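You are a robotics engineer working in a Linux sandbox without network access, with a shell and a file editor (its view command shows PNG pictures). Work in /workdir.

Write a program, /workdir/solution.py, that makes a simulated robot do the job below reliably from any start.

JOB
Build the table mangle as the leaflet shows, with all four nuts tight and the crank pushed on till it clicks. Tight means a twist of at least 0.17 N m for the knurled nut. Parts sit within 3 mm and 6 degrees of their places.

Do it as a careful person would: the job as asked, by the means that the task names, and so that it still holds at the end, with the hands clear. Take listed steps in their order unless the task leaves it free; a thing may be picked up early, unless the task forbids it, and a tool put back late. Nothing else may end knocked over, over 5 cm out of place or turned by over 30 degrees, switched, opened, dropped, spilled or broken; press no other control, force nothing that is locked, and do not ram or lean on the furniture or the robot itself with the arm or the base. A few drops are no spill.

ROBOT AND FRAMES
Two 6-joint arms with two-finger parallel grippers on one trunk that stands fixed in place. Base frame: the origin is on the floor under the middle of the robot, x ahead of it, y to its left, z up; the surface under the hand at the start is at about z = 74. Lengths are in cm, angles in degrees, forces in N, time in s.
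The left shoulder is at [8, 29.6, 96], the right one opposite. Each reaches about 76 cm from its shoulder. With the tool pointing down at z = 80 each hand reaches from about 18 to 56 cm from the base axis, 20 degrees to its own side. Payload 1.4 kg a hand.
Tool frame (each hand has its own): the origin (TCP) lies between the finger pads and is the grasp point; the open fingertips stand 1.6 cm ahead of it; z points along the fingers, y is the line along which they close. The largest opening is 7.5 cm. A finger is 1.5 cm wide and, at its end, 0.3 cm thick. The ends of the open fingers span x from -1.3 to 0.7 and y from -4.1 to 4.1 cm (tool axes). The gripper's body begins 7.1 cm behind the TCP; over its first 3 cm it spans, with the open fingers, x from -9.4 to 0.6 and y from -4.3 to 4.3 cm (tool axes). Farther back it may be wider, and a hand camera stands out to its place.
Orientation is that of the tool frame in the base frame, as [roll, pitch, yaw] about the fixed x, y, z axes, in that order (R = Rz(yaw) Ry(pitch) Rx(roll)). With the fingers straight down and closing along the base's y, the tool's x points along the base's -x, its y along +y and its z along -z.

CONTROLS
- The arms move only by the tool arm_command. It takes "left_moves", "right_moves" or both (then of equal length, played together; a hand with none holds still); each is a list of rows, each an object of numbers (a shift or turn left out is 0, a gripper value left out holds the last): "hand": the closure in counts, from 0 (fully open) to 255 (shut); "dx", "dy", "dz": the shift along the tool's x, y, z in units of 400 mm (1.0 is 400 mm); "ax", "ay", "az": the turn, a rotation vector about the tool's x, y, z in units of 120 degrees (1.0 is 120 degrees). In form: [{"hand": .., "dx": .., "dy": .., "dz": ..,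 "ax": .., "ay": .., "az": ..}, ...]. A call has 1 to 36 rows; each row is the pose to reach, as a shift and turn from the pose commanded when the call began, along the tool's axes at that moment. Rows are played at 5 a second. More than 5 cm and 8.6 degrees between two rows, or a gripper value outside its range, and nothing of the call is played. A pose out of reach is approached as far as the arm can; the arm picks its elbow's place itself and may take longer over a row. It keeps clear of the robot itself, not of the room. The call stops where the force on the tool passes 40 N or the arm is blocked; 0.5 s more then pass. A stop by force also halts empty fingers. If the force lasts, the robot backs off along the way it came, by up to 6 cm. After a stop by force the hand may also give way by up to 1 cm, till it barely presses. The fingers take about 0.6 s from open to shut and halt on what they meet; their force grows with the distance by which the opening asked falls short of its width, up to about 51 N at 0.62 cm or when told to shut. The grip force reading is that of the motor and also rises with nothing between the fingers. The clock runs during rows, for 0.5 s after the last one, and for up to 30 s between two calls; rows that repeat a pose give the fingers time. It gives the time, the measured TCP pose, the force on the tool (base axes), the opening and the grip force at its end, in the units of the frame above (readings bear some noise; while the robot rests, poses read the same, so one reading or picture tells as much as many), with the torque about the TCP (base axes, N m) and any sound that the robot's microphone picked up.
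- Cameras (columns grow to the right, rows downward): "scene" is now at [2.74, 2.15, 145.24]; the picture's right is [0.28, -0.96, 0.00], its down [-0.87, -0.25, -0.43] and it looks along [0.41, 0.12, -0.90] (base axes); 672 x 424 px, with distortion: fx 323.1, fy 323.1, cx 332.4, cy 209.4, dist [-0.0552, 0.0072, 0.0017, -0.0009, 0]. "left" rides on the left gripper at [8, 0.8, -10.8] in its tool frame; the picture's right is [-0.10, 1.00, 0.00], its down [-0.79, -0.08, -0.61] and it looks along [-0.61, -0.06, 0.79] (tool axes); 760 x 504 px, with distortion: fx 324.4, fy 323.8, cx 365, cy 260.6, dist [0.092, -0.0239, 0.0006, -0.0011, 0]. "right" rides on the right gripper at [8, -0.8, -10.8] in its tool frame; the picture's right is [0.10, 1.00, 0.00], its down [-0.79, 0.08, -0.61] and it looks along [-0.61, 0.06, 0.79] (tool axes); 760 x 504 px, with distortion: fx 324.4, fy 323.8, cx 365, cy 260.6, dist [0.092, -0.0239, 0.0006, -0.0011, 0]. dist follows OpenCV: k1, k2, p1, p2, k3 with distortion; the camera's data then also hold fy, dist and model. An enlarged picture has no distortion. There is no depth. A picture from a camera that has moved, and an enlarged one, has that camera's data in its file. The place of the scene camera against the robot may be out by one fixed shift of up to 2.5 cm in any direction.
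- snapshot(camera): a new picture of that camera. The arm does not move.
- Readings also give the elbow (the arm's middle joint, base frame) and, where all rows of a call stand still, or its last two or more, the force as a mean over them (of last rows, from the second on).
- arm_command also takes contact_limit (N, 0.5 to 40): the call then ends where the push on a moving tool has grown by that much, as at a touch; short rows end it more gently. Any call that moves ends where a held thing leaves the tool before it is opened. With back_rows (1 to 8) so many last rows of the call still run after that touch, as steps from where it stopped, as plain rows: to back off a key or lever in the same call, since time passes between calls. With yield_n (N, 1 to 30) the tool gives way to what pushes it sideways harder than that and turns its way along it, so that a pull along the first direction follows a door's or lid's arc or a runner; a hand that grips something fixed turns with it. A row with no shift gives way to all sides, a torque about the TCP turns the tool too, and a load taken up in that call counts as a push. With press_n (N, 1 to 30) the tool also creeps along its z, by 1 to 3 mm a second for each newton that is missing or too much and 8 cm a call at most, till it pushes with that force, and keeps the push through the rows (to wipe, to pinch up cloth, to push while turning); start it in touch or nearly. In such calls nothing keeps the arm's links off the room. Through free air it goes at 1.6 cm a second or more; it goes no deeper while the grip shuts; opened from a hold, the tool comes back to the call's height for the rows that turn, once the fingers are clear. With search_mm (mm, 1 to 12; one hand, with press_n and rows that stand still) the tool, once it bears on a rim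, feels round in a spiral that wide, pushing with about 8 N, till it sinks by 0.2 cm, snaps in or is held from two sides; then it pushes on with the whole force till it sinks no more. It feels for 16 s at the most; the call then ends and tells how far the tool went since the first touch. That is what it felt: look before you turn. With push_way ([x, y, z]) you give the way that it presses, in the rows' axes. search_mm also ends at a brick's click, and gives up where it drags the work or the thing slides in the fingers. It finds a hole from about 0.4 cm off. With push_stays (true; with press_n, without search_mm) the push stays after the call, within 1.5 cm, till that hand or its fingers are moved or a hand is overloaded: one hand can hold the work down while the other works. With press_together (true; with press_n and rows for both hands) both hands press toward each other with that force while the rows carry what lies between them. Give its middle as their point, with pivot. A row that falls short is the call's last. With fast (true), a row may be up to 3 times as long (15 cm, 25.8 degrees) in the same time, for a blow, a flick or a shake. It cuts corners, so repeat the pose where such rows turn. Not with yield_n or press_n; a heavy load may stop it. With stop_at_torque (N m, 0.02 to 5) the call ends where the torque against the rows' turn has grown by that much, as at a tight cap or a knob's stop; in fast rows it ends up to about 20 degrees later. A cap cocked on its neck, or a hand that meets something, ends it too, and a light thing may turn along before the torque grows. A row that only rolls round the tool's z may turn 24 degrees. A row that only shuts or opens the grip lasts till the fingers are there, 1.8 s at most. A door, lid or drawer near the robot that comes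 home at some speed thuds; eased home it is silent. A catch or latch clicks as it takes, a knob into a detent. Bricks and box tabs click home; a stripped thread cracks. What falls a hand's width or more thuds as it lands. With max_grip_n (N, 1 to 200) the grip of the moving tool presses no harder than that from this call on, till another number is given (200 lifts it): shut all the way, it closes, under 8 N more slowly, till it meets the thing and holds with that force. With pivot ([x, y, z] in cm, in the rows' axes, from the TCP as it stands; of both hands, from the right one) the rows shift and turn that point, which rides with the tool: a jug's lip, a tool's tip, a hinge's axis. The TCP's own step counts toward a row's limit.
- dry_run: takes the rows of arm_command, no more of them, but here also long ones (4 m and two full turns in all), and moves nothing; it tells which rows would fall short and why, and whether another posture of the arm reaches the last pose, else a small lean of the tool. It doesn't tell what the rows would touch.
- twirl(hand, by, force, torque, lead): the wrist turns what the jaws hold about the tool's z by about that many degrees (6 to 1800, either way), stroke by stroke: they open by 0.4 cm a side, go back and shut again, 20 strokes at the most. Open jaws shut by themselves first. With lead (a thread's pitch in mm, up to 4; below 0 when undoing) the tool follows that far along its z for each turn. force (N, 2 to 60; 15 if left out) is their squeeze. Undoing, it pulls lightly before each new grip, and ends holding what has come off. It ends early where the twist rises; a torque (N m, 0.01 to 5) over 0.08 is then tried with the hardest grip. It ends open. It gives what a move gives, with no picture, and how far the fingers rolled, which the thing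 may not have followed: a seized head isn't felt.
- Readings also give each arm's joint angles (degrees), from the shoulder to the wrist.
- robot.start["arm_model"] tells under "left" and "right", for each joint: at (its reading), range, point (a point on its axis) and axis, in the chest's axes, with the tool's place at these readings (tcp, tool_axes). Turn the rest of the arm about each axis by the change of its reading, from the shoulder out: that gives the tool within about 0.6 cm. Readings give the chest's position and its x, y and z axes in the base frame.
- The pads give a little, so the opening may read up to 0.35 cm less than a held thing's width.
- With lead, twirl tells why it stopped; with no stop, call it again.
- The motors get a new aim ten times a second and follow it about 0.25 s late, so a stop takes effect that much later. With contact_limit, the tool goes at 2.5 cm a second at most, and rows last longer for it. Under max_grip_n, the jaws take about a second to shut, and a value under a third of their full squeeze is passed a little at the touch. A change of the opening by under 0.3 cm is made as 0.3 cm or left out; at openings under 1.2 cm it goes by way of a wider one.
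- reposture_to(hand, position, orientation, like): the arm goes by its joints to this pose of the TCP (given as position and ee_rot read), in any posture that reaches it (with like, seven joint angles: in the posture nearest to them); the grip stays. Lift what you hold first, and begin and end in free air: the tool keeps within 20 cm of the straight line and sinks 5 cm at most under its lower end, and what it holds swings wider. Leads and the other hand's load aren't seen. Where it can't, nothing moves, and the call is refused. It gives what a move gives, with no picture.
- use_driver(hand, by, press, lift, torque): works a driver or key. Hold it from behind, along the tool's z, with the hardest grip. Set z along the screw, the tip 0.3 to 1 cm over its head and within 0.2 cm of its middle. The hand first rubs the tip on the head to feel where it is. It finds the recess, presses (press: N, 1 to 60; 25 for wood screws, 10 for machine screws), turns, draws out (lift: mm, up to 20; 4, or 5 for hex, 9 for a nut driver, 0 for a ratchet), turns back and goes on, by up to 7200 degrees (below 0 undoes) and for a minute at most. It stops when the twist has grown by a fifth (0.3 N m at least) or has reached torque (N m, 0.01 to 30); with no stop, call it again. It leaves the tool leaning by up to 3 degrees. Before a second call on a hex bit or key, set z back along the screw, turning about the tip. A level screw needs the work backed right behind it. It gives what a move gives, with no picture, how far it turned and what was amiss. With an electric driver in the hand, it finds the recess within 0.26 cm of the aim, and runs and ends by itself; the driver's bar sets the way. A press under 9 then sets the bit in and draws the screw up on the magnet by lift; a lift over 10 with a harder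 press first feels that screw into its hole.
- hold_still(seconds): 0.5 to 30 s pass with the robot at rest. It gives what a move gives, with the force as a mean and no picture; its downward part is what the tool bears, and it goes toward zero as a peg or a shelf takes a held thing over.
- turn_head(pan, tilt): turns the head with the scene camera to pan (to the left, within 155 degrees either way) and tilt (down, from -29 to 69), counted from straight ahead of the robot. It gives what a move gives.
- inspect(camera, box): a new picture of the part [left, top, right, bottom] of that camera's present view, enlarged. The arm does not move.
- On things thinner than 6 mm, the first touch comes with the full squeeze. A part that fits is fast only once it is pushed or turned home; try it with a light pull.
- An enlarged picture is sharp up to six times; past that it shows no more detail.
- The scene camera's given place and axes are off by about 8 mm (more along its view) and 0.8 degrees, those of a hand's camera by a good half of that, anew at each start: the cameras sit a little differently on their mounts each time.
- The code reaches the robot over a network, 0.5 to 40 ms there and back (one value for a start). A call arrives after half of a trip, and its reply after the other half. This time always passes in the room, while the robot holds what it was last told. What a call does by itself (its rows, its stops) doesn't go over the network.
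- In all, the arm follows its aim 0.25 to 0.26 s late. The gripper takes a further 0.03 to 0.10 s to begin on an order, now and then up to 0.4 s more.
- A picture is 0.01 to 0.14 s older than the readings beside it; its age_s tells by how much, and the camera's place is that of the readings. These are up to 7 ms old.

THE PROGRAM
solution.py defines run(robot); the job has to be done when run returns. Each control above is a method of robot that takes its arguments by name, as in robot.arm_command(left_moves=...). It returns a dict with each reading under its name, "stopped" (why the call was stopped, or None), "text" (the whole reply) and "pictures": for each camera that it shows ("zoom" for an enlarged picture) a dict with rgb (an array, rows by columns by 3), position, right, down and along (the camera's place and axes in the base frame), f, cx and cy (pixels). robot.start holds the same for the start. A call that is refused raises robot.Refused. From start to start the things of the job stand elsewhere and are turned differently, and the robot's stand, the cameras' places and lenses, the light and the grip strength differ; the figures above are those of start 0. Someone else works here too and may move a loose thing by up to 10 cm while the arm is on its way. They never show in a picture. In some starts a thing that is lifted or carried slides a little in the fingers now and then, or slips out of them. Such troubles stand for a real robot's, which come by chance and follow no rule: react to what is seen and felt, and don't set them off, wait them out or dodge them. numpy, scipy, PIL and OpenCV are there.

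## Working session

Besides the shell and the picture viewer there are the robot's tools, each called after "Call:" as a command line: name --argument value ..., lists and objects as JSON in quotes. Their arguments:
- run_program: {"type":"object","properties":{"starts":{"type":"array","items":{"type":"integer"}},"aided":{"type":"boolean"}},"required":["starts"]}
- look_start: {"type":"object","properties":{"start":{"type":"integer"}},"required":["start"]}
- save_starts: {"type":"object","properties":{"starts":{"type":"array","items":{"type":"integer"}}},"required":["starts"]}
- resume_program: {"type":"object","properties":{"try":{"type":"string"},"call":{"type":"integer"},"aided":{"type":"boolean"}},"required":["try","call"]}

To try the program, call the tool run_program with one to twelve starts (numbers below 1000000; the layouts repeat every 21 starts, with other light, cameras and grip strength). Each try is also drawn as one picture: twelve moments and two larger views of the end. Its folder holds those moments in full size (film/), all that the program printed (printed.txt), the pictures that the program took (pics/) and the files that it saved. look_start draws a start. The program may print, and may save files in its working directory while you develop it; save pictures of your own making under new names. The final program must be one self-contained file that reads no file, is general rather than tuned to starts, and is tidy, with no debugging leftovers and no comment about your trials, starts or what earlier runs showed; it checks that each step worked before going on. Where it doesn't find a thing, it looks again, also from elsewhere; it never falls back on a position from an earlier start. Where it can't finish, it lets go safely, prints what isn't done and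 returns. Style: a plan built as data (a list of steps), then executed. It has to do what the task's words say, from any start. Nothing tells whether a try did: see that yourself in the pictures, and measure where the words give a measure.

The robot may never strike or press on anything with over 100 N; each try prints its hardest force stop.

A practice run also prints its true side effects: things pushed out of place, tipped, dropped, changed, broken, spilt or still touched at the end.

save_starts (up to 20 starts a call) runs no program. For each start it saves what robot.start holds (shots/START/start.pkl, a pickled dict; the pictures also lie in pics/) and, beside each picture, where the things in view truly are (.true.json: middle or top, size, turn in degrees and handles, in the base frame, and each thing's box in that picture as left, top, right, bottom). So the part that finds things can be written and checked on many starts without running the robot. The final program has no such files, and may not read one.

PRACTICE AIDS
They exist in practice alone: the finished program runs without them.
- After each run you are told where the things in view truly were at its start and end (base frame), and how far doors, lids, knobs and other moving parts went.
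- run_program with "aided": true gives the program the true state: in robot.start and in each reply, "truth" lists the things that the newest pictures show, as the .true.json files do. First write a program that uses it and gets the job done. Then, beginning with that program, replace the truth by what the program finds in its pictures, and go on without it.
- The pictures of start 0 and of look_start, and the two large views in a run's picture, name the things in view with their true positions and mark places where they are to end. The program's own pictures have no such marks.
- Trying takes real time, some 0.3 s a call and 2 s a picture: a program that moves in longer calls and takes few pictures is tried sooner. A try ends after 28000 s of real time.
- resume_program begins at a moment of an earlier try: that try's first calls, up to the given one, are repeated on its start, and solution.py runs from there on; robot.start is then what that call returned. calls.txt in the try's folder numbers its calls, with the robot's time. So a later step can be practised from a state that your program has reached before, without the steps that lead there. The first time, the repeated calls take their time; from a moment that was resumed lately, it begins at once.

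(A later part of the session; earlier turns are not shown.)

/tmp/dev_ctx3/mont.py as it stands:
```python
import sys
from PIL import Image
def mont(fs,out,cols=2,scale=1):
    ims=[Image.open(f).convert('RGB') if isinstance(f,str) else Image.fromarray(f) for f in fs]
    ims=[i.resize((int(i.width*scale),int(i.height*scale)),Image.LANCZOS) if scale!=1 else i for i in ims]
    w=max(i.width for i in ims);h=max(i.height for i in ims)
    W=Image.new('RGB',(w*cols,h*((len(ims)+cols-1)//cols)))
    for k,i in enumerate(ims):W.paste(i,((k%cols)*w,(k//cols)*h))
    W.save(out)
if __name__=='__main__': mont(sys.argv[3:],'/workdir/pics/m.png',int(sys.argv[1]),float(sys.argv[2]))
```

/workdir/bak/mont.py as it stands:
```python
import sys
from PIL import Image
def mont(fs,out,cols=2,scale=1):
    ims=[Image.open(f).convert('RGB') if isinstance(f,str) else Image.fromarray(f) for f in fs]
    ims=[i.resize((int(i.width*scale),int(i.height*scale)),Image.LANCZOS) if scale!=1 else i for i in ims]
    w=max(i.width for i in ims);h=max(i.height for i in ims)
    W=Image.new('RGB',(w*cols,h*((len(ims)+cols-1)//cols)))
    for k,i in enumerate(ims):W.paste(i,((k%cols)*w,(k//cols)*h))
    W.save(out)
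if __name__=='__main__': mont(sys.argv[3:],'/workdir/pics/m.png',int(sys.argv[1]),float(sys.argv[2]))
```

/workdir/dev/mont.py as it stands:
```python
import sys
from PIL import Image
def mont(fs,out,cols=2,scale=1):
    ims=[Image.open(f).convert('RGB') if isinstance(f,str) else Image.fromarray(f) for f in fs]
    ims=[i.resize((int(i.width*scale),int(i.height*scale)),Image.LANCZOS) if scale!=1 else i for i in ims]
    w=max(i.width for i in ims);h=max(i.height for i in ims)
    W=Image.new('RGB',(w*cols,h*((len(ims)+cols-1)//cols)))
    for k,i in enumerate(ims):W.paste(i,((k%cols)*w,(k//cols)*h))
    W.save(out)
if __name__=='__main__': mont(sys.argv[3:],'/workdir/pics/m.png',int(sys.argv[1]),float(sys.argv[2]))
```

```bash
cd /workdir; W=190 ./L 043_start30 300 349 ' (side|refine|sided) '; W=170 ./L 043_start30 585 601 ' (side|refine|sided) ' | head -20
```

```text
c303 frame .78 [-.11 .30 -.14 .15 .71 -.14] merits [30.47 30.48 26.82 30.50 29.70] #43
c306 frame .75 [.03 .03 -.02 .07 0 -.03] merits [29.69] #44
c308 frame grip left 18 1.57 [-.14 -.10 .08 .06 .04 .10] [2.50 2.10 .10]
c310 drag -15.36 -6.58 [11.90 5.40 0] [.06 -.25 .35] 1.57 [-.57 -.30 -.06] [-.59 1.09 -.30] TRUE [.02 .01 -.04] .15 tilt 0
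c311 REPLY arm_command {} t: 643.0 | left hand out of reach, approached as far as the arm can: row 19 (row 19: the arm would meet the robot's body; short by .3 cm and 1.0 degrees)
c312 drag -15.52 -6.53 [13.50 23.20 14.20] [-.47 .69 -.80] 1.65 [.71 .88 -.14] [1.32 -.94 -2.60] TRUE [1.20 .49 -.05] -3.70 tilt 0
c318 frame .79 [.01 .12 -.18 .12 .77 .63] merits [31.39 13.16 13.18 23.67 29.65] #45
c319 dragged [1.03 .95 -3.64] TRUE [.15 -.17 -.20] -.23 tilt 0
c319 ways 1.75 2
c319 way [(6, -105, 14), (2, 180, 6)] []
c319 ways 1.77 1
c319 way [(4, -105, 14)] []
c323 frame .65 [.08 .10 -.19 .65 .32 -.31] merits [26.26 26.40 26.02 26.33 26.41] #46
c326 frame .68 [.03 -.01 .04 -.01 -.08 .01] merits [27.03] #47
c328 frame grip left 35 1.99 [-.08 .07 0 -.29 -.02 .14] [3.50 .20 .60]
c330 drag -7.62 -13.68 [7.00 5.30 -2.30] [.17 .01 .13] 1.99 [-.32 -.19 0] [-.76 .87 .07] TRUE [-.01 -.18 -.05] .07 tilt 0
c332 drag -8.27 -13.67 [2.90 25.70 12.90] [-.85 -.40 -.12] 2.06 [-.08 .50 -.08] [1.05 -.20 -.02] TRUE [.39 .31 -.04] -1.14 tilt 0
c334 drag -9.01 -14.09 [9.30 24.30 6.90] [-.80 .51 -.49] 2.03 [-.03 .29 -.03] [.54 .23 .49] TRUE [.45 .54 -.04] -.23 tilt 0
c336 drag -9.57 -14.48 [3.20 20.70 3.10] [-1.22 -.78 .25] 2.03 [.13 .24 .01] [.21 .05 1.31] TRUE [.36 .81 -.03] .79 tilt 0
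c338 drag -10.01 -14.92 [4.20 28.60 13.80] [-1.23 -.04 -.15] 2.03 [.24 .47 -.01] [.19 .04 1.81] TRUE [.53 1.22 -.03] 1.96 tilt 0
c340 drag -10.42 -15.52 [2.80 32.70 15.70] [-1.27 -.03 -.01] 2.03 [.23 .53 -.13] [.34 .73 2.85] TRUE [.34 1.68 -.02] 3.29 tilt 0
c341 REPLY arm_command {} t: 711.8 | stops so far: 1, the hardest at 40 N | stopped in row 9 (left hand): the force on the tool passed its limit at 40 N (the readings are from after the stop
c342 drag -10.75 -16.17 [-2.20 13.20 2.50] [-2.13 -.76 -.40] 1.99 [1.07 2.23 .13] [.27 -.01 1.27] TRUE [1.08 2.60 -.01] .78 tilt 0
c348 frame .65 [.24 .32 -.09 .62 .11 -.16] merits [25.94 25.22 10.93 26.11 26.01] #48
c349 dragged [1.86 4.32 -2.60] TRUE [.20 -.42 -.20] -.26 tilt 0
c349 ways .84 0
c349 way [] []
c349 crank end [38.20 18.02 37.26] [7.84 9.94 20] 37.78
c349 crank end [38.20 18.02 -142.74] [3.14 9.33 .34] 32.81
c585 lower 10.10 [-.01 -.05 10.05 -.34 -.03 -.05] [1.90 .90 .70]
c586 lower 9.20 [0 -.07 9.20 -.34 -.12 0] [1.00 1.80 .40]
c587 lower 7.58 [.02 -.04 7.59 -.25 -.30 .01] [-.40 .30 1.00]
c589 held wood .76 [.16 .03 .36 -.02 -.09 .17] #160
c590 frame .65 [-.02 0 -.06 .01 -.03 .09] merits [189.33] #161
c590   ERR wood [.05 -.06 .04] tilt .62 [20, 0]
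c590 in? [-.05 .10 7.64 .30 -.28 .13]
c595 frame .72 [-.01 .04 .08 -.08 .06 -.20] merits [118.64 118.27 118.09 118.58 118.54] #163
c595 fitted wood .63 [-.06 -.01 .06 .36 .19 .08] #165
c595 verify .63 (0.08 .06 .42)
c596   TRUE wood [12.56 .05 6.70] -180 tilt 0 [5.60 7.80]
c597 STATE 2 t=1164 real=1880
c597 STEP 3 fit wood
c597 legs wood 1 11.52 left leans 43.92 44.77 [34.85 -16.19 75.88] [48.37 24.98 86.97]
c600 TROUBLE no free way for the left arm
c600 legs wood 1 11.52 left leans 43.92 44.77 [34.85 -16.19 75.88] [48.37 24.98 86.97]
c600 TROUBLE no free way for the left arm
c600 legs wood 1 11.52 left leans 43.92 44.77 [34.85 -16.19 75.88] [48.37 24.98 86.97]
c600 TROUBLE no free way for the left arm
c600 legs wood 1 11.52 left leans 43.92 44.77 [34.85 -16.19 75.88] [48.37 24.98 86.97]
```

View /workdir/runs/043_start32/film.png

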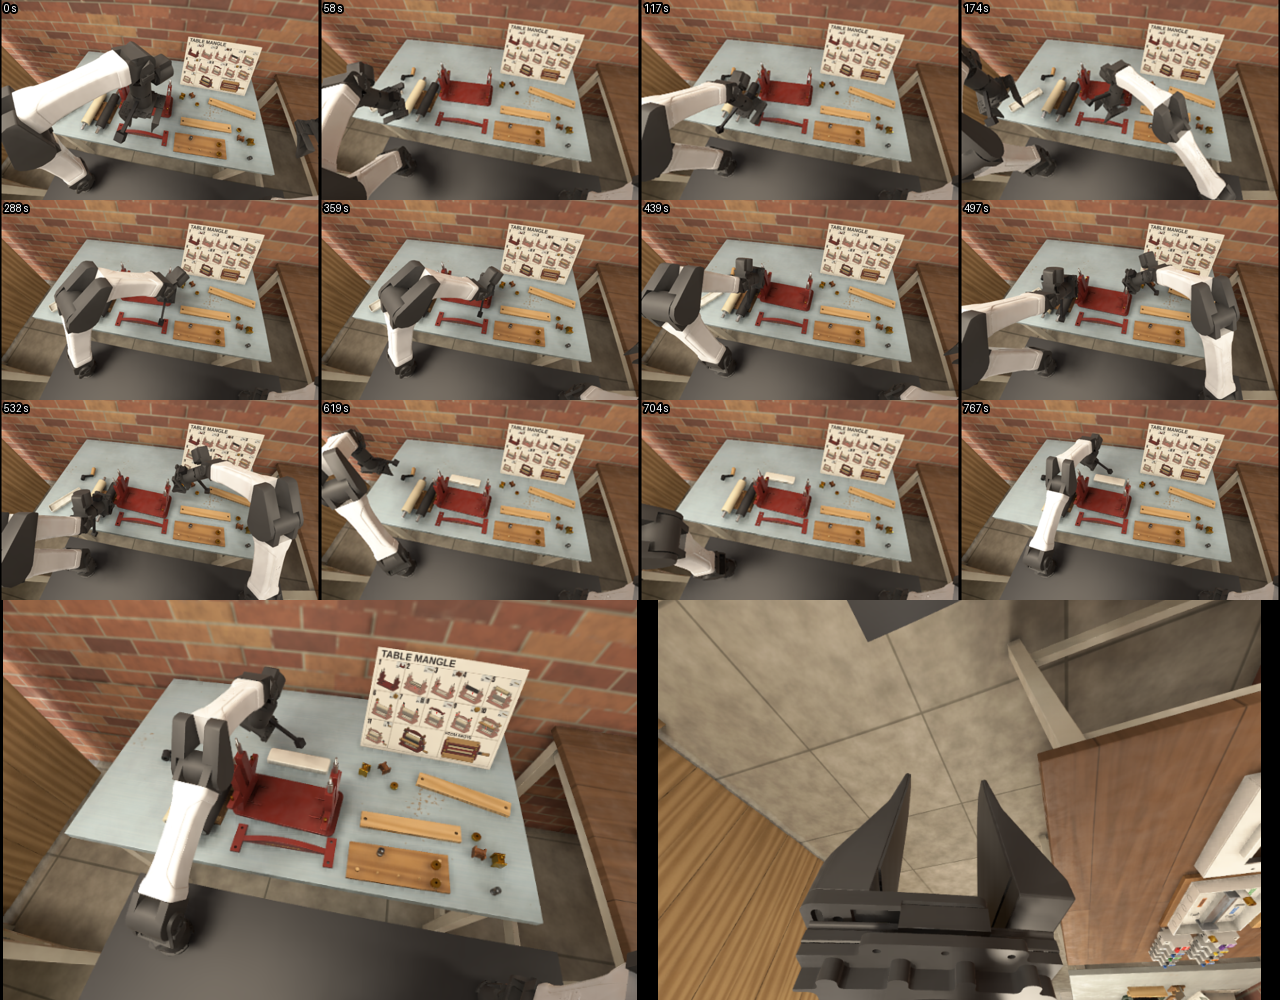

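```bash
cd /workdir; W=170 ./L 043_start32 117 400 ' (side|refine|sided|drag|frame \.|ways) |frame 0' | grep -v '^  ' | head -90
```

```text
c117 STATE map t=258 real=464
c117 STEP 0 set_up frame
c117 way [(4, 180, 16), (2, 150, 4)] ['top rail']
c117 way [(6, -165, 4), (2, 150, 4), (6, 150, 2), (6, 165, 2)] []
c125 REPLY arm_command {'contact_limit': 16.0} t: 283.7 | stopped in row 8 (left hand): the force on the tool changed by as much as was asked; the commanded pose now lies
c125 frame grip left 30 2.71 [.32 .17 -.73 -.28 .37 .44] [.50 -.80 -.40]
c130 dragged [2.23 1.64 6.44] TRUE [.13 -.02 -.20] -.52 tilt 0
c130 way [(6, 165, 8), (2, 165, 4)] []
c141 REPLY arm_command {'contact_limit': 16.0} t: 314.0 | stopped in row 8 (right hand): the force on the tool changed by as much as was asked; the commanded pose now lie
c141 frame grip right 30 2.73 [.41 -.06 -.83 .60 .67 -.62] [-.30 1.50 1.00]
c146 dragged [4.39 .48 16.83] TRUE [.08 -.19 -.20] -.73 tilt 0
c146 way [(6, 180, 4), (2, 165, 4), (6, 165, 4)] []
c146 way [(6, -135, 2), (5, 180, 2), (2, 150, 4), (6, 165, 4)] []
c146 way [(4, 180, 4), (2, -120, 2), (2, 150, 4), (5, 180, 4)] []
c158 frame grip left 35 1.99 [-.07 -.02 -.04 .05 -.16 -.05] [-4.00 2.10 .40]
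c171 dragged [.27 0 .41] TRUE [.33 .02 -.20] -.47 tilt 0
c171 way [(0, -135, 2), (2, 150, 4), (6, 165, 4)] []
c179 frame grip left 50 1.99 [-.02 .06 -.08 -.16 -.03 -.04] [-2.30 -1.00 -.10]
c190 dragged [.19 1.13 -.99] TRUE [.31 .11 -.20] .13 tilt 0
c190 way [(2, 165, 4), (6, 165, 4)] []
c197 REPLY arm_command {'contact_limit': 16.0} t: 409.0 | stopped in row 7 (left hand): the force on the tool changed by as much as was asked; the commanded pose now lies
c197 frame grip left 45 2.73 [.40 -.05 -.83 .23 1.35 -.32] [1.00 -.20 -.30]
c202 dragged [2.71 -1.69 -6.54] TRUE [.06 -.02 -.20] .24 tilt 0
c202 way [(2, 180, 4), (4, 165, 4)] []
c202 way [(2, 135, 2), (4, 180, 4), (2, 180, 4)] []
c202 way [(2, 150, 2), (6, 165, 4), (2, 180, 4)] []
c202 way [(0, 165, 4), (5, 180, 4)] []
c210 frame grip left 50 1.99 [-.16 .07 -.05 -.05 -.46 .01] [-2.50 -.20 -1.30]
c223 dragged [.15 -.61 -.25] TRUE [.24 .09 -.20] .48 tilt 0
c223 way [(5, 180, 4), (2, 180, 2)] []
c232 frame grip right 25 3.15 [-.17 .08 -.06 -.55 -.33 -.01] [-7.60 -5.70 .10]
c245 rest 0 (0.09 .06)
c248 dragged [.63 -1.18 -.31] TRUE [-.06 .01 -.20] .36 tilt 0
c248 way [(2, 119, 2)] []
c256 frame grip left 47 1.59 [-.03 .07 -.06 -.17 -.05 -.02] [-.20 -.10 .30]
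c267 dragged [.12 -1.06 -.20] TRUE [.14 -.11 -.20] .17 tilt 0
c267 way [] []
c267 crank end [45.66 18.01 85.83] [2.00 .30 .34] 2.64
c267 crank end [45.66 18.01 -94.17] [.36 .30 .34] 1.00
c268 STATE 0 t=538 real=888
c268 STEP 1 fit drip pan
c268 legs drip pan 1 .90 left leans .01 0 [38.28 64.28 75.00] [45.66 18.01 75.40]
c272 confirm drip pan .77 1.00
c277 gripped drip pan 5.47 18.60 [.05 -.04 .06 .24 .03 -.16]
c283 REPLY arm_command {} t: 570.9 | heard: thud | stopped in row 13 (left hand): the held thing left the tool; the commanded pose is now the measured one
c283 TROUBLE the left arm was stopped: stopped in row 13 (left hand): the held thing left the tool; the commanded pose is now the measured one
c298 small
c298 missing #45
c298 nudge drip pan .76 left [.69 3.94 0] [-2.65 -12.05 1.43] [.09 -.20 -.98]
c302 rest 0 (0.11 .14)
c304 confirm drip pan .61 .19
c308 nudged [.93 3.79 .01] [.10 -2.00 3.70]
c309 TROUBLE no grip is to be had on the drip pan
c323 small
c323 missing #47
c323 nudge drip pan .94 left [-.69 3.94 0] [1.86 -11.12 1.06] [.48 -.21 -.85]
c328 confirm drip pan .57 1.00
c332 nudged [-.52 4.10 .01] [2.50 -1.50 .10]
c333 TROUBLE no grip is to be had on the drip pan
c346 small
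c346 missing #49
c346 nudge drip pan 1.29 left [3.06 2.57 0] [-4.49 -3.94 1.03] [.30 .33 -.89]
c351 confirm drip pan .61 1.00
c355 nudged [3.42 2.97 -.24] [-2.30 .80 .80]
c356 TROUBLE no grip is to be had on the drip pan
c369 small
c369 missing #51
c369 nudge drip pan .64 left [-.69 -3.94 0] [1.83 11.49 .93] [.29 .06 -.96]
c373 confirm drip pan .66 .48
c377 nudged [-.87 -4.41 .01] [2.90 .70 -1.10]
c378 TROUBLE no grip is to be had on the drip pan
c391 small
c391 missing #53
c391 nudge drip pan .84 left [-.69 -3.94 0] [1.85 11.50 1.23] [.24 .42 -.88]
c395 confirm drip pan .59 .39
c399 nudged [-.54 -4.15 -.13] [-1.10 .20 1.10]
c400 TROUBLE no grip is to be had on the drip pan
c400 FAILED 1 no grip is to be had on the drip pan
c400 Traceback (most recent call last):
<run_path>.Trouble: no grip is to be had on the drip pan

c400 END real=1170
```

```bash
cd /workdir; for f in runs/0[34]*/log.txt; do n=$(grep -c 'gripped' $f); m=$(grep -c 'REPLY.*held thing left' $f); [ $n -gt 0 ] && echo -n "$(basename $(dirname $f)):$n/$m "; done; echo; grep -B4 'REPLY.*held thing left' runs/0[34]*/log.txt | grep -E 'gripped|REPLY' | cut -c1-130; W=150 ./L 043_start37 1113 1317 ' (refine|sided|lower|room|ERR|rest) '
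```

```text
034_start33:1/0 036_start33:5/0 037_start30:25/1 037_start33:21/0 037_start37:22/1 038_start33:1/0 039_start33:4/0 040_start33:3/0 041_start33:13/0 042_start33:2/0 043_start30:8/0 043_start32:1/1 043_start33:22/0 043_start37:25/1 
runs/037_start30/log.txt-c784 gripped brass bearing 2.90 59.80 [0.11 -0.01 -0.00 -0.05 -0.03 -0.01]
runs/037_start30/log.txt:c786 REPLY arm_command {} t: 1404.4 | stops so far: 1, the hardest at 42 N | stopped in row 4 (left hand)
runs/037_start37/log.txt-c698 gripped feed board 4.73 53.00 [-0.03 -0.01 0.03 -0.10 -0.03 0.10]
runs/037_start37/log.txt:c700 REPLY arm_command {} t: 1119.3 | stopped in row 4 (left hand): the held thing left the tool; the com
runs/043_start32/log.txt-c277 gripped drip pan 5.47 18.60 [0.05 -0.04 0.06 0.24 0.03 -0.16]
runs/043_start32/log.txt:c283 REPLY arm_command {} t: 570.9 | heard: thud | stopped in row 13 (left hand): the held thing left the
runs/043_start37/log.txt-c1231 gripped feed board 4.73 52.60 [-0.08 -0.00 0.05 0.23 -0.04 -0.17]
runs/043_start37/log.txt:c1232 REPLY arm_command {} t: 2339.6 | stopped in row 5 (left hand): the held thing left the tool; the co
c1113 STATE 19 t=2080 real=3375
c1113 STEP 20 fit feed board
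c1113 legs feed board 1 6.84 right leans 25.15 25.00 [54.70 -20.34 74.57] [34.84 22.23 83.12]
c1117 confirm feed board .86 .73
c1122 gripped feed board 4.73 53.20 [.03 .05 0 -.16 .18 -.06]
c1130 held feed board .71 [-.19 0 .14 .08 6.05 .06] #394
c1131 side .64 [-.04 .03 -.25 -.20 .05 .27]
c1131 frame .20 [-.37 .05 -.24 .09 .39 -.28] merits [147.20 143.79 152.69 148.05 148.21] #395
c1131 TROUBLE the frame is not where it was
c1135 held feed board .74 [-.17 .01 .15 -.04 6.14 .05] #397
c1157 frame .67 [.03 -.19 -.31 -.43 -.08 -.06] merits [135.65 78.34 133.52 96.39 135.97] #398
c1157 legs feed board 1 12.29 right leans 25.00 25.00 [50 -8.00 74.60] [34.67 22.24 83.09]
c1161 confirm feed board .86 .69
c1166 gripped feed board 4.69 53.30 [-.29 -.07 -.07 -.01 -.09 -.13]
c1173 held feed board .70 [.09 0 .20 -.08 .21 -.24] #401
c1174 side .66 [-.07 .22 -.20 -.20 .09 .42]
c1174 frame .19 [.12 -.26 .13 -.37 .12 -.11] merits [183.13 179.87 180.22 167.51 180.64] #402
c1174 TROUBLE the frame is not where it was
c1178 held feed board .76 [.11 .01 .30 -.09 3.76 -.04] #404
c1200 frame .62 [-.17 0 -.16 -.07 .38 .39] merits [131.62 131.07 121.96 117.95 119.35] #405
c1200 legs feed board 2 13.10 right leans 15.00 15.00 [51.00 -7.00 74.60] [26.00 20 74.00]
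c1205 confirm feed board .87 .69
c1210 gripped feed board 4.73 53.00 [-.02 .03 -.04 -.26 .04 -.08]
c1217 held feed board .80 [-.22 0 .14 .08 .31 .16] #408
c1220 legs feed board 1 2.50 left leans 0 0 [26.00 20 74.60] [34.69 22.36 83.09]
c1226 confirm feed board .87 .71
c1231 gripped feed board 4.73 52.60 [-.08 0 .05 .23 -.04 -.17]
c1232 REPLY arm_command {} t: 2339.6 | stopped in row 5 (left hand): the held thing left the tool; the commanded pose is now the measured one
c1232 TROUBLE the left arm was stopped: stopped in row 5 (left hand): the held thing left the tool; the commanded pose is now the measured one
c1246 small
c1246 missing #411
c1246 legs feed board 1 2.81 left leans 0 0 [26.53 19.84 74.57] [34.69 22.36 83.09]
c1250 confirm feed board .87 .72
c1255 gripped feed board 4.73 52.80 [-.14 -.09 .07 -.39 -.11 -.28]
c1260 held feed board .67 [.14 .02 -.12 -.11 -.66 -.72] #414
c1261 side .67 [.11 .20 -.19 -.16 .10 -.05]
c1261 frame .74 [-.01 .27 -.09 .28 -.08 -.37] merits [286.78 286.16 287.26 297.86 237.24] #415
c1261 held feed board .77 [-.01 -.02 .04 -.06 -3.86 -1.60] #417
c1261 frame .75 [.01 .01 -.01 .03 -.06 -.03] merits [307.06] #418
c1261 align feed board 8.57 1.49 [.31 -.20 8.64 -.14 -3.99 2.20] 
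c1266 held feed board .85 [-.09 -.02 .07 .11 -3.17 -1.39] #420
c1267 side .68 [.11 -.08 -.10 -.47 .16 .31]
c1267 frame .75 [-.01 -.06 .02 -.24 .39 -.10] merits [345.64 345.91 345.49 345.89 321.50] #421
c1267 held feed board .79 [-.06 -.02 .02 -.15 -3.45 -1.47] #423
c1267 frame .75 [-.01 0 0 .02 .03 .02] merits [346.18] #424
c1267 align feed board 2.70 .12 [.05 -.02 2.64 .08 -.04 -.16] 
c1270 held feed board .89 [-.06 -.03 .05 -.29 -3.43 -1.49] #426
c1271 side .69 [.12 -.02 -.10 -.24 -.28 .38]
c1271 frame .76 [.08 -.01 .02 -.07 -.08 -.10] merits [353.36] #427
c1271 align feed board 1.85 .10 [.11 .03 1.96 .32 .02 -.25] 
c1274 held feed board .88 [-.07 -.02 .02 -.47 -1.07 -1.02] #429
c1275 side .69 [.06 -.02 -.09 -.13 -.26 .47]
c1275 frame .76 [-.14 -.01 -.03 -.11 -.09 .16] merits [328.28] #430
c1275 in? [-.04 .10 .77 .02 3.66 -.74]
c1279 side .67 [.18 .01 -.09 0 -.11 .29]
c1279 frame .74 [.03 -.05 .02 -.05 -.22 .07] merits [268.93 269.14 268.60 269.97 270.14] #432
c1279 fitted feed board .84 [-.02 .09 .80 .72 3.67 -.80] #434
c1279 verify .84 (1.71 .09 3.83)
c1283 side .67 [.16 .01 -.03 .10 .10 .26]
c1283 frame .53 [.18 .06 -.02 .06 .03 -.13] merits [202.51 203.19 183.83 203.07 199.41] #435
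c1283 fitted feed board .36 [.02 -.05 .60 .87 1.22 -.51] #437
c1283 verify .36 (0.93 .06 1.59)
c1287 side .69 [-.03 -.01 -.15 -.12 .08 .33]
c1287 frame .61 [-.06 -.02 .09 .18 -.01 -.06] merits [210.49 210.89 203.53 210.45 210.57] #438
c1287 fitted feed board .45 [.03 -.20 .60 .42 1.70 .31] #440
c1287 verify .45 (1.03 .21 1.78)
c1287 TROUBLE the feed board does not sit in its place
c1287 legs feed board 1 2.95 left leans 3.38 5.08 [34.66 22.32 83.58] [34.87 22.33 83.08]
c1295 gripped feed board 4.73 53.40 [-.03 -.11 .05 .23 -.18 .14]
c1299 held feed board .75 [.02 .01 -.16 -.02 1.54 .10] #443
c1300 side .70 [.03 .01 -.22 -.25 .12 .46]
c1300 frame .69 [-.15 .09 -.10 .22 -.15 .33] merits [315.43 308.64 315.01 315.26 267.24] #444
c1300 held feed board .68 [-.06 -.02 -.05 .01 .29 -.28] #446
c1300 frame .69 [0 .01 0 .04 -.03 0] merits [316.27] #447
c1300 align feed board 8.64 .35 [.14 -.05 8.77 -.08 .65 -.07] 
c1303 held feed board .79 [-.07 -.02 -.06 .07 .61 -.15] #449
c1304 side .69 [.18 -.09 -.10 -.50 .34 .14]
c1304 frame .72 [-.08 -.09 -.01 -.35 .40 -.11] merits [349.08 348.55 349.12 348.41 348.57] #450
c1304 held feed board .77 [-.06 -.01 -.10 -.02 .55 -.16] #452
c1304 frame .72 [0 0 0 0 .01 .01] merits [342.43] #453
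c1304 align feed board 2.70 .10 [-.04 .06 2.82 .32 .22 -.05] 
c1307 held feed board .80 [-.06 -.02 -.07 -.10 .50 -.18] #455
c1308 side .68 [.25 0 -.05 -.13 -.12 .22]
c1308 frame .70 [.01 .01 .02 .08 -.09 -.04] merits [315.70] #456
c1308 align feed board 1.85 .06 [0 .09 1.78 -.22 .14 -.06] 
c1311 held feed board .85 [-.07 -.02 -.06 -.17 .50 -.19] #458
c1312 side .67 [.25 -.01 -.05 -.15 -.04 .25]
c1312 frame .71 [0 0 0 -.11 -.06 -.04] merits [313.77] #459
c1312 in? [-.06 -.02 .55 -.16 .26 .03]
c1316 side .67 [.24 .02 -.11 -.04 .05 .29]
c1316 frame .78 [.02 -.03 .02 -.16 -.02 .11] merits [317.34 316.96 317.12 317.05 317.32] #461
c1316 fitted feed board .83 [-.05 .01 .03 .76 .14 .05] #463
c1316 verify .83 (0.10 .05 .78)
c1317   TRUE feed board [-.02 7.00 9.00] 0 tilt 0 [8.40 9.60]
c1317   TRUE feed board [-.18 -7.04 9.00] -180 tilt 0 [8.40 9.60]
```

```bash
cd /workdir; W=140 ./L 043_start37 149 204 ' (refine|sided|lower|room|ERR|rest|side) '; W=140 ./L 043_start30 350 440 ' (refine|sided|lower|room|rest|side|held|frame) '; cd dev; rm -f ../pics/m.png; python3 mont.py 3 0.6 ../runs/043_start37/dbg/{395,396,402,403,435,437}.jpg
```

```text
c149 STATE 0 t=334 real=598
c149 STEP 1 fit drip pan
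c149 legs drip pan 1 .60 left leans .01 0 [30.52 64.71 75.00] [41.23 20.92 75.40]
c153 confirm drip pan .68 1.00
c158 gripped drip pan 5.49 16.00 [-.05 .09 .09 .08 -.08 -.03]
c163 held drip pan .12 [.05 0 -.09 0 -1.46 .02] #27
c163 held drip pan .15 [.19 0 -.50 0 -14.00 -.01] #28
c163 TROUBLE the drip pan is not to be made out in the fingers
c167 held drip pan .07 [.05 0 -.10 0 -.56 .01] #29
c167 held drip pan .28 [.13 0 -.16 0 -36.98 -.03] #30
c167 TROUBLE a straight move leaves the reach of the arm
c171 held drip pan .23 [.14 0 -.16 0 -38.56 -.01] #31
c171 held drip pan .22 [.12 0 -.19 .01 -39.65 -.02] #32
c174 legs drip pan 1 .90 left leans 0 0 [32.00 66.00 75.00] [41.23 20.92 75.40]
c178 confirm drip pan .69 1.00
c183 gripped drip pan 5.47 16.10 [-.04 -.06 .05 -.04 -.15 -.22]
c188 held drip pan .10 [.04 0 -.10 0 -2.65 0] #35
c188 held drip pan .18 [.08 0 -.37 0 -8.03 -.01] #36
c188 TROUBLE the drip pan is not to be made out in the fingers
c193 held drip pan .07 [.08 0 -.03 0 7.99 0] #37
c193 held drip pan .09 [.09 0 -.65 0 -3.30 .02] #38
c196 legs drip pan 1 3.11 left leans -15.00 -15.00 [31.00 65.00 75.00] [41.23 20.92 75.40]
c199 confirm drip pan .57 .48
c203 TROUBLE the drip pan has been moved
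c350 STATE 0 t=729 real=1183
c350 STEP 1 fit drip pan
c350 legs drip pan 1 3.22 left leans 15.00 15.00 [34.86 66.55 75.00] [38.20 18.02 75.40]
c355 confirm drip pan .78 .83
c360 gripped drip pan 5.49 17.50 [-.01 .33 .05 -.30 -.16 .20]
c366   ERR drip pan [.38 .03 .58] tilt 2.42 [0]
c366 align drip pan 7.17 1.29 [-.26 .35 7.88 -.06 2.11 .34] 
c372   ERR drip pan [.20 .03 .29] tilt .99 [2]
c372 align drip pan 1.70 .64 [.22 .17 1.39 .16 -1.34 -.05] 
c378   ERR drip pan [.27 .03 .39] tilt .31 [1]
c378 align drip pan .85 .15 [-.09 .21 .99 -.06 -.08 -.39] 
c382   ERR drip pan [.18 .05 .38] tilt .38 [1]
c382 align drip pan .85 .12 [-.06 .12 .78 .34 -.27 .11] 
c384 rocked [.10 -.40 .43 -.87 -.37 .05] [-3.20 .20 18.00]
c388   ERR drip pan [.10 .06 .06] tilt .40 [1]
c388 align drip pan 1.70 .21 [.18 -.03 1.56 -.55 .05 .08] 
c392   ERR drip pan [.09 .09 -.01] tilt .59 [1]
c392 align drip pan .85 .24 [.11 .02 .89 .30 -.08 .48] 
c396   ERR drip pan [.11 .07 .02] tilt .41 [1]
c396 align drip pan .85 .13 [-.05 .01 .82 -.09 -.05 .38] 
c398 rocked [-.20 -.33 .26 -.74 .74 .13] [-4.40 2.10 13.90]
c400   ERR drip pan [.13 .05 .26] tilt 1.26 [2]
c400 in? [-.19 -.28 .66 -.84 .88 .03]
c406 rocked [-.01 -.28 .43 -.45 -.40 -.15] [-5.00 2.20 21.60]
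c412 rocked [.14 -.11 .40 -.06 -.32 -.34] [-3.00 1.30 20.80]
c416   ERR drip pan [.19 .13 .29] tilt .58 [1]
c416 align drip pan 1.74 .30 [.08 .05 1.69 .30 -.43 .03] 
c420   ERR drip pan [.23 .13 .31] tilt .56 [1]
c420 align drip pan .85 .05 [.17 .07 1.01 .11 -.01 .27] 
c424 rocked [.08 -.16 .41 -.32 -.46 -.32] [-3.10 0 23.40]
c430 rocked [.15 -.24 .47 -.80 -.37 -.36] [-2.00 -.90 20]
c436 rocked [.13 -.36 .44 -.13 -.55 -.16] [1.30 0 19.80]
```

View /workdir/pics/m.png

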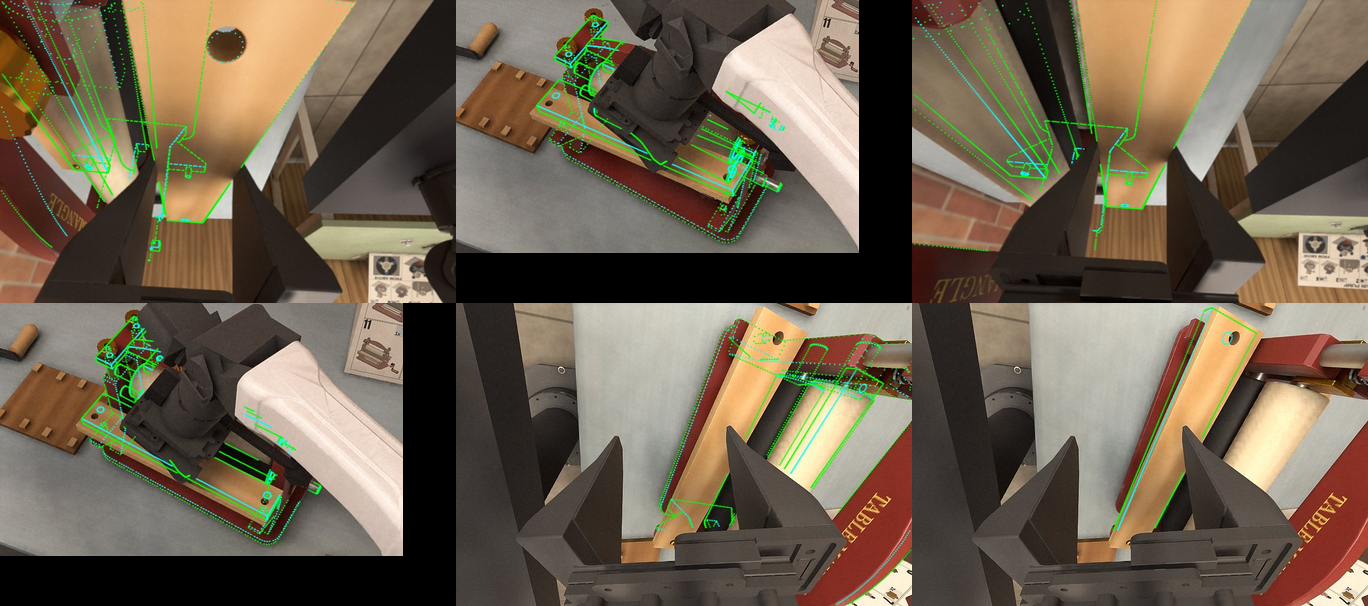

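```bash
cd /workdir; W=140 ./L 043_start30 360 400 ' (refine|lower|room|rest|align|ERR|rocked) '|head -30; cd dev; rm -f ../pics/m.png; python3 mont.py 3 0.6 ../runs/043_start37/dbg/{027,030,035}.jpg ../runs/043_start30/dbg/{052,062,063}.jpg
```

```text
c360 gripped drip pan 5.49 17.50 [-.01 .33 .05 -.30 -.16 .20]
c365 held drip pan .39 [-.11 0 -.21 -.02 1.87 -.04] #51
c366 side .69 [.17 .31 -.12 -1.35 -.21 .30]
c366 frame .69 [.07 .28 -.09 -.29 -.29 -.20] merits [126.02 121.45 126.02 123.60 91.54] #52
c366 sided #53
c366 held drip pan .47 [.22 0 -.62 -.02 2.55 -.04] #54
c366 frame .68 [.01 -.01 -.01 -.02 -.01 -.02] merits [131.62] #55
c366 sided #56
c371 held drip pan .38 [.34 0 -.53 .01 .79 .04] #57
c372 side .71 [.07 .03 -.05 -1.11 .06 .54]
c372 frame .70 [.03 .10 0 .23 -.04 -.16] merits [124.76 129.87 127.52 125.86 132.66] #58
c372 sided #59
c372 held drip pan .44 [.16 0 -.44 .01 1.21 .05] #60
c372 frame .72 [0 0 0 .02 -.03 .01] merits [130.75] #61
c372 sided #62
c377 held drip pan .35 [.14 -.01 -.41 .01 1.09 .13] #63
c377 held drip pan .38 [.08 0 -.58 0 2.74 -.03] #64
c377 held drip pan .37 [.20 0 -.44 .01 1.00 .04] #65
c378 side .70 [.04 -.06 -.05 -1.43 .10 .67]
c378 frame .70 [-.02 -.01 0 -.10 -.01 .18] merits [129.15] #66
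c378 sided #67
c381 held drip pan .35 [.14 -.01 -.41 .01 1.06 .15] #68
c381 held drip pan .38 [.08 0 -.58 .01 2.70 -.01] #69
c381 held drip pan .37 [.24 0 -.47 .02 .86 .06] #70
c382 side .70 [.03 -.06 -.07 -1.43 .11 .66]
c382 frame .75 [-.01 0 0 .04 -.01 .10] merits [133.12] #71
c382 sided #72
c387 held drip pan .56 [.11 -.01 -.40 -.05 .92 -.17] #73
c388 side .71 [.04 -.06 -.06 -1.45 .15 .59]
c388 frame .71 [-.05 -.03 .03 -.35 .10 .20] merits [133.45 133.45 132.93 130.99 132.29] #74
```

View /workdir/pics/m.png

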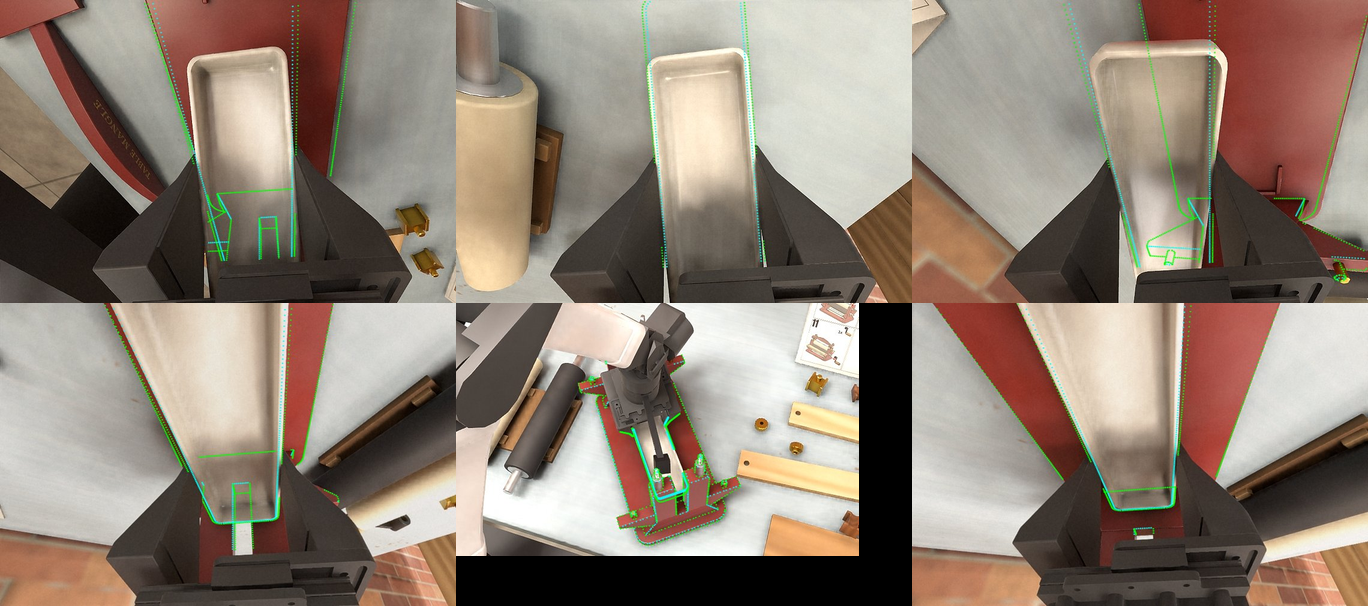

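```bash
cd /workdir; for f in runs/0*/log.txt; do grep -E -A3 'gripped drip' $f | grep -E 'gripped drip|held drip' | sed "s|^|$(basename $(dirname $f)) |" | cut -c1-110; done | head -50; grep -l "drip" runs/0[012]*/printed.txt | head; grep -h -o "'drip pan'.*" runs/0[23]*/solution.py | sort | uniq -c | head -5; grep -h -o "spare=1.8.*" runs/0[23]*/solution.py | sort | uniq -c
```

```text
016_start8 c100 gripped drip pan 5.47 20.60 [-0.10 0.39 -0.10 -0.81 -0.72 0.28]
016_start8 c103 held drip pan 0.39 [0.57 -0.00 0.37 0.15 1.38 0.11] #21
016_start8 c114 gripped drip pan 5.47 20.30 [0.00 0.08 0.05 -0.42 -0.21 0.06]
016_start8 c119 held drip pan 0.47 [0.01 0.02 -0.18 0.20 -0.66 -0.07] #25
020_start8 c97 gripped drip pan 5.47 20.10 [-0.08 -0.04 -0.13 -0.15 -0.07 -0.20]
020_start8 c100 held drip pan 0.33 [-0.24 -0.07 0.15 0.34 3.88 -0.29] #21
020_start8 c110 gripped drip pan 5.47 20.60 [-0.10 -0.01 0.09 -0.04 -0.04 -0.11]
020_start8 c115 held drip pan 0.48 [0.06 0.03 -0.05 0.42 -0.61 -0.22] #25
023_start8 c97 gripped drip pan 5.47 20.20 [0.07 -0.08 -0.00 0.01 0.25 -0.03]
023_start8 c100 held drip pan 0.42 [0.06 -0.00 0.15 0.25 0.27 -0.00] #3
023_start8 c110 gripped drip pan 5.47 21.10 [-0.08 0.04 0.09 0.17 -0.12 0.09]
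023_start8 c115 held drip pan 0.52 [0.20 0.00 -0.18 0.61 -1.20 0.02] #7
036_start33 c219 gripped drip pan 5.49 17.30 [0.01 0.05 0.04 -0.15 -0.04 -0.17]
036_start33 c225 held drip pan 0.58 [-0.51 0.01 0.19 0.31 -1.92 -0.03] #4
037_start30 c348 gripped drip pan 5.49 18.50 [-0.06 -0.09 -0.02 0.03 0.07 -0.06]
037_start30 c356 held drip pan 0.41 [0.39 -0.08 -0.59 -0.51 0.11 0.21] #52
037_start30 c562 gripped drip pan 5.49 16.50 [0.05 -0.06 0.07 0.14 -0.07 -0.21]
037_start30 c568 held drip pan 0.40 [0.36 -0.05 0.16 -0.07 0.92 -0.11] #117
037_start33 c258 gripped drip pan 5.49 17.30 [0.00 0.04 0.08 -0.16 -0.09 -0.06]
037_start33 c265 held drip pan 0.53 [-0.76 -0.00 -0.10 -0.15 -0.25 -0.13] #37
037_start37 c156 gripped drip pan 5.47 15.90 [0.05 0.13 0.18 -0.09 0.14 0.01]
037_start37 c162 held drip pan 0.14 [-0.44 -0.01 -0.94 -0.01 -8.41 0.01] #28
037_start37 c177 gripped drip pan 5.47 16.20 [-0.12 -0.07 -0.03 0.09 -0.55 0.28]
037_start37 c183 held drip pan 0.16 [-0.99 -0.01 0.68 -0.05 8.72 0.24] #36
037_start37 c198 gripped drip pan 5.49 16.60 [-0.01 -0.01 0.09 -0.07 0.17 -0.06]
037_start37 c204 held drip pan 0.58 [-0.03 -0.01 -0.12 0.32 0.29 0.17] #44
038_start33 c258 gripped drip pan 5.49 17.30 [-0.07 0.04 0.12 0.12 -0.20 0.17]
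038_start33 c265 held drip pan 0.51 [-0.54 -0.01 -0.05 0.66 0.60 -0.13] #4
039_start33 c258 gripped drip pan 5.49 17.10 [-0.04 0.03 0.04 -0.29 -0.20 -0.13]
039_start33 c264 held drip pan 0.59 [0.55 0.00 -0.11 -0.00 -0.39 -0.02] #3
039_start33 c285 gripped drip pan 5.49 16.80 [-0.03 0.03 0.01 0.05 -0.03 0.12]
039_start33 c290 held drip pan 0.61 [-0.47 0.00 -0.03 -0.01 -0.68 0.01] #12
039_start33 c313 gripped drip pan 5.49 17.00 [-0.03 -0.02 -0.17 0.05 0.00 0.23]
039_start33 c318 held drip pan 0.59 [-0.47 0.00 0.09 -0.01 -1.03 0.05] #21
039_start33 c384 gripped drip pan 5.49 16.70 [-0.05 0.04 0.04 -0.13 -0.39 -0.00]
039_start33 c388 held drip pan 0.59 [0.05 -0.00 -0.11 0.00 -0.47 0.03] #54
040_start33 c258 gripped drip pan 5.49 17.40 [-0.02 0.05 0.03 -0.20 -0.09 -0.07]
040_start33 c264 held drip pan 0.61 [0.02 0.00 -0.02 -0.00 -0.60 -0.03] #3
041_start33 c258 gripped drip pan 5.49 17.40 [-0.10 0.03 0.17 -0.20 0.12 -0.12]
041_start33 c264 held drip pan 0.56 [0.10 0.00 -0.20 0.00 -0.46 -0.06] #3
043_start30 c360 gripped drip pan 5.49 17.50 [-0.01 0.33 0.05 -0.30 -0.16 0.20]
043_start30 c365 held drip pan 0.39 [-0.11 0.00 -0.21 -0.02 1.87 -0.04] #51
043_start30 c528 gripped drip pan 5.49 15.90 [-0.02 0.01 -0.03 -0.31 -0.19 0.07]
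043_start30 c533 held drip pan 0.51 [-0.05 -0.00 0.03 -0.07 -0.06 -0.11] #125
043_start32 c277 gripped drip pan 5.47 18.60 [0.05 -0.04 0.06 0.24 0.03 -0.16]
043_start33 c247 gripped drip pan 5.49 17.30 [-0.03 -0.14 -0.03 0.28 -0.21 -0.10]
043_start33 c253 held drip pan 0.63 [0.03 0.00 0.10 -0.00 -0.17 -0.04] #36
043_start37 c158 gripped drip pan 5.49 16.00 [-0.05 0.09 0.09 0.08 -0.08 -0.03]
043_start37 c163 held drip pan 0.12 [0.05 -0.00 -0.09 0.00 -1.46 0.02] #27
043_start37 c163 held drip pan 0.15 [0.19 0.00 -0.50 0.00 -14.00 -0.01] #28
runs/002_start0/printed.txt
     42 'drip pan', 1, pan_shape(), 'white', HALF_TURN,
     42 spare=1.8, force=20)
```

```bash
cd /workdir; X=' (refine|sided|room|rest|side|held|frame) '; W=130 ./L 043_start33 324 360 "$X"; W=130 ./L 043_start33 616 665 "$X"; W=120 ./L 043_start33 795 815 "$X"; W=120 ./L 043_start33 985 1115 "$X" | head -50
```

```text
c324 STATE 2 t=655 real=1130
c324 STEP 3 fit wood
c324 legs wood 2 11.53 left leans 8.74 -15.00 [22.48 -21.80 75.75] [52.00 15.00 74.00]
c328 confirm wood .22 .70 wooden bearing .36 4.73
c328 TROUBLE the wood lies otherwise than it seemed
c328 legs wood 3 28.62 right leans 4.37 -30 [23.74 -21.37 76.14] [30.55 -31.95 75.47]
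c334 confirm wood .14 .73 wooden bearing .54 3.80
c334 TROUBLE the wood lies otherwise than it seemed
c334 legs wood 2 11.17 left leans 8.09 -15.00 [22.29 -21.78 75.87] [52.00 13.00 74.00]
c341 confirm wood .27 .78 wooden bearing .47 4.60
c341 TROUBLE the wood lies otherwise than it seemed
c341 legs wood 3 27.87 right leans 2.83 -30 [23.51 -21.36 76.09] [31.00 -31.10 75.47]
c347 confirm wood 0 0
c354 small woo .58
c354 missing #92
c354 TROUBLE the wood has been moved
c354 legs wood 2 12.25 left leans -6.47 -30 [22.30 -21.73 75.82] [24.00 43.00 74.00]
c616 STATE 8 t=1089 real=1776
c616 STEP 9 fit spring
c616 legs spring 1 3.02 left leans 0 -.22 [29.79 -15.67 76.23] [44.46 33.23 90.61]
c620 confirm spring .25 1.00 spring .25 .01
c629 small spr .31 spr .24 spr .10 spr .10 spr .08 spr .04 spr 0 spr 0
c629 missing #211
c629 TROUBLE the spring is no longer where it was
c629 legs spring 1 3.02 left leans 0 -.22 [29.88 -15.62 76.23] [44.46 33.23 90.61]
c632 confirm spring .24 1.00 spring .24 .01
c639 small spr .36 spr .32 spr .11 spr .09 spr .06 spr 0
c639 missing #213
c639 TROUBLE the spring is no longer where it was
c639 legs spring 2 22.28 right leans -30 60 [14.82 -55.94 74.88] [48.00 9.00 74.00]
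c645 confirm spring 0 .89
c650 small spr .37 spr .15 spr .14 spr .12 spr .11 spr .10 spr .09 spr .07 spr .07 spr .06
c650 missing #215
c650 TROUBLE the spring is no longer where it was
c650 TROUBLE the spring is out of reach
c665 small spr .42 spr .06 spr 0
c665 missing #216
c665 legs spring 1 3.02 left leans 0 -.22 [29.79 -15.67 76.23] [44.46 33.23 90.61]
c799 nut .49 .63 #276
c803 nut .38 .58 #278
c809 fitted nut .63 [.06 -.16 .15 -1.84 -1.15 0] #281
c809 verify .63 (0.20 .14 2.17)
c809 TROUBLE the nut is not to be made out on its stud
c814 nut .67 .54 #284
c985 STATE 14 t=1796 real=2858
c985 STEP 15 fit nut
c985 legs nut 1 7.96 left leans 44.99 44.84 [48.85 -21.23 74.80] [47.09 31.79 94.88]
c988 confirm nut .78 1.00 knurled nut .76 .21
c993 gripped nut 2.21 58.00 [-.12 -.04 -.09 .16 -.03 .12]
c999   ERR nut [-.35 -.04 .03] tilt .20 [90, 0, 0]
c999 align nut 1.90 .50 [.24 .05 1.81 -.17 .20 -.58] 
c1004   ERR nut [-.25 -.08 -.01] tilt .18 [90, 0, 0]
c1004 align nut 1.05 .20 [0 -.12 .97 -.15 .31 .51] 
c1009   ERR nut [-.32 -.02 0] tilt .43 [90, 0, 0]
c1009 align nut 1.05 .03 [-.16 -.14 .78 -.08 -.08 .08] 
c1010 lower .15 [.19 -.01 .64 .02 -.66 -.04] [.40 -2.40 6.70]
c1015   ERR nut [-.35 0 -.02] tilt .83 [90, 0, 1]
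c1015 align nut 2.02 .14 [-.10 -.27 1.96 -.45 -.51 -.10] 
c1020   ERR nut [-.37 -.10 -.07] tilt .13 [90, 0, 0]
c1020 align nut 1.05 .03 [-.19 -.10 1.01 -.02 .41 .16] 
c1021 lower .15 [.13 .03 .60 -.14 -.86 -.17] [1.00 -3.20 7.20]
c1026 lower .15 [.25 .04 .61 .16 -1.17 -.12] [1.50 -3.70 7.80]
c1031 lower .15 [.05 -.02 .60 -.29 -.55 -.08] [.60 -4.40 8.90]
c1036   ERR nut [-.33 -.08 -.01] tilt .72 [90, 0, 0]
c1036 align nut 1.92 .04 [.09 -.14 1.87 -.11 -.22 -.33] 
c1041   ERR nut [-.32 -.07 .03] tilt .23 [90, 0, 0]
c1041 align nut 1.05 .10 [-.07 .03 1.01 -.03 .36 .23] 
c1044 lower .15 [.14 .09 .65 .08 -.93 -.12] [.10 -3.10 7.10]
c1049 lower .15 [.11 0 .65 -.28 -.77 .05] [.70 -2.60 8.60]
c1054 lower .15 [.23 .06 .63 .23 -1.27 -.11] [.10 -1.50 6.90]
c1059 lower .15 [.08 .01 .63 -.07 -.59 -.03] [2.20 -3.00 8.30]
c1064   ERR nut [-.39 -.11 .03] tilt .91 [90, 0, 1]
c1064 align nut 1.90 .09 [.04 -.05 1.71 .12 -.63 .01] 
c1069   ERR nut [-.36 -.12 0] tilt .28 [90, 0, 0]
c1069 align nut 1.05 .05 [-.19 -.08 .88 .29 .42 .32] 
c1072 lower .15 [.13 .10 .62 .15 -.55 -.34] [.50 -2.40 4.10]
c1077 lower .15 [.06 -.05 .58 -.42 -.24 -.27] [-.10 -2.90 7.40]
c1082 lower .15 [.13 .04 .61 -.04 -.91 .02] [.50 -3.80 7.30]
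c1087 lower .15 [.12 .04 .59 .08 -.44 0] [1.40 -2.40 8.10]
c1092   ERR nut [-.35 -.06 -.04] tilt .60 [90, 0, 0]
c1092 align nut 1.90 .10 [.03 -.29 1.84 -.02 -.16 -.42] 
c1097   ERR nut [-.38 -.10 -.02] tilt .30 [90, 0, 0]
c1097 align nut 1.05 .06 [-.10 .01 .96 .23 .38 .08] 
c1100 lower .15 [.19 .06 .64 -.04 -.90 .04] [1.60 -2.70 7.60]
c1105 lower .15 [-.09 .05 .06 .12 .26 .16] [2.70 -1.60 2.20]
c1106 lower -.02 [-.06 .09 0 .34 .09 -.05] [-1.90 .60 .30]
c1109   ERR nut [-.31 -.03 -.02] tilt .32 [90, 0, 0]
c1109 in? [.32 -.02 -.04 .26 .16 .05]
c1114 fitted nut .70 [.02 -.03 .03 -.06 -.01 0] #363
c1114 verify .70 (0.03 .04 .06)
c1115   TRUE nut [12.51 -2.86 20.90] 113.00 tilt 0 [20.10 21.70]
c1115   TRUE nut [-12.51 2.86 21.50] -33.00 tilt 0 [20.70 22.30]
```

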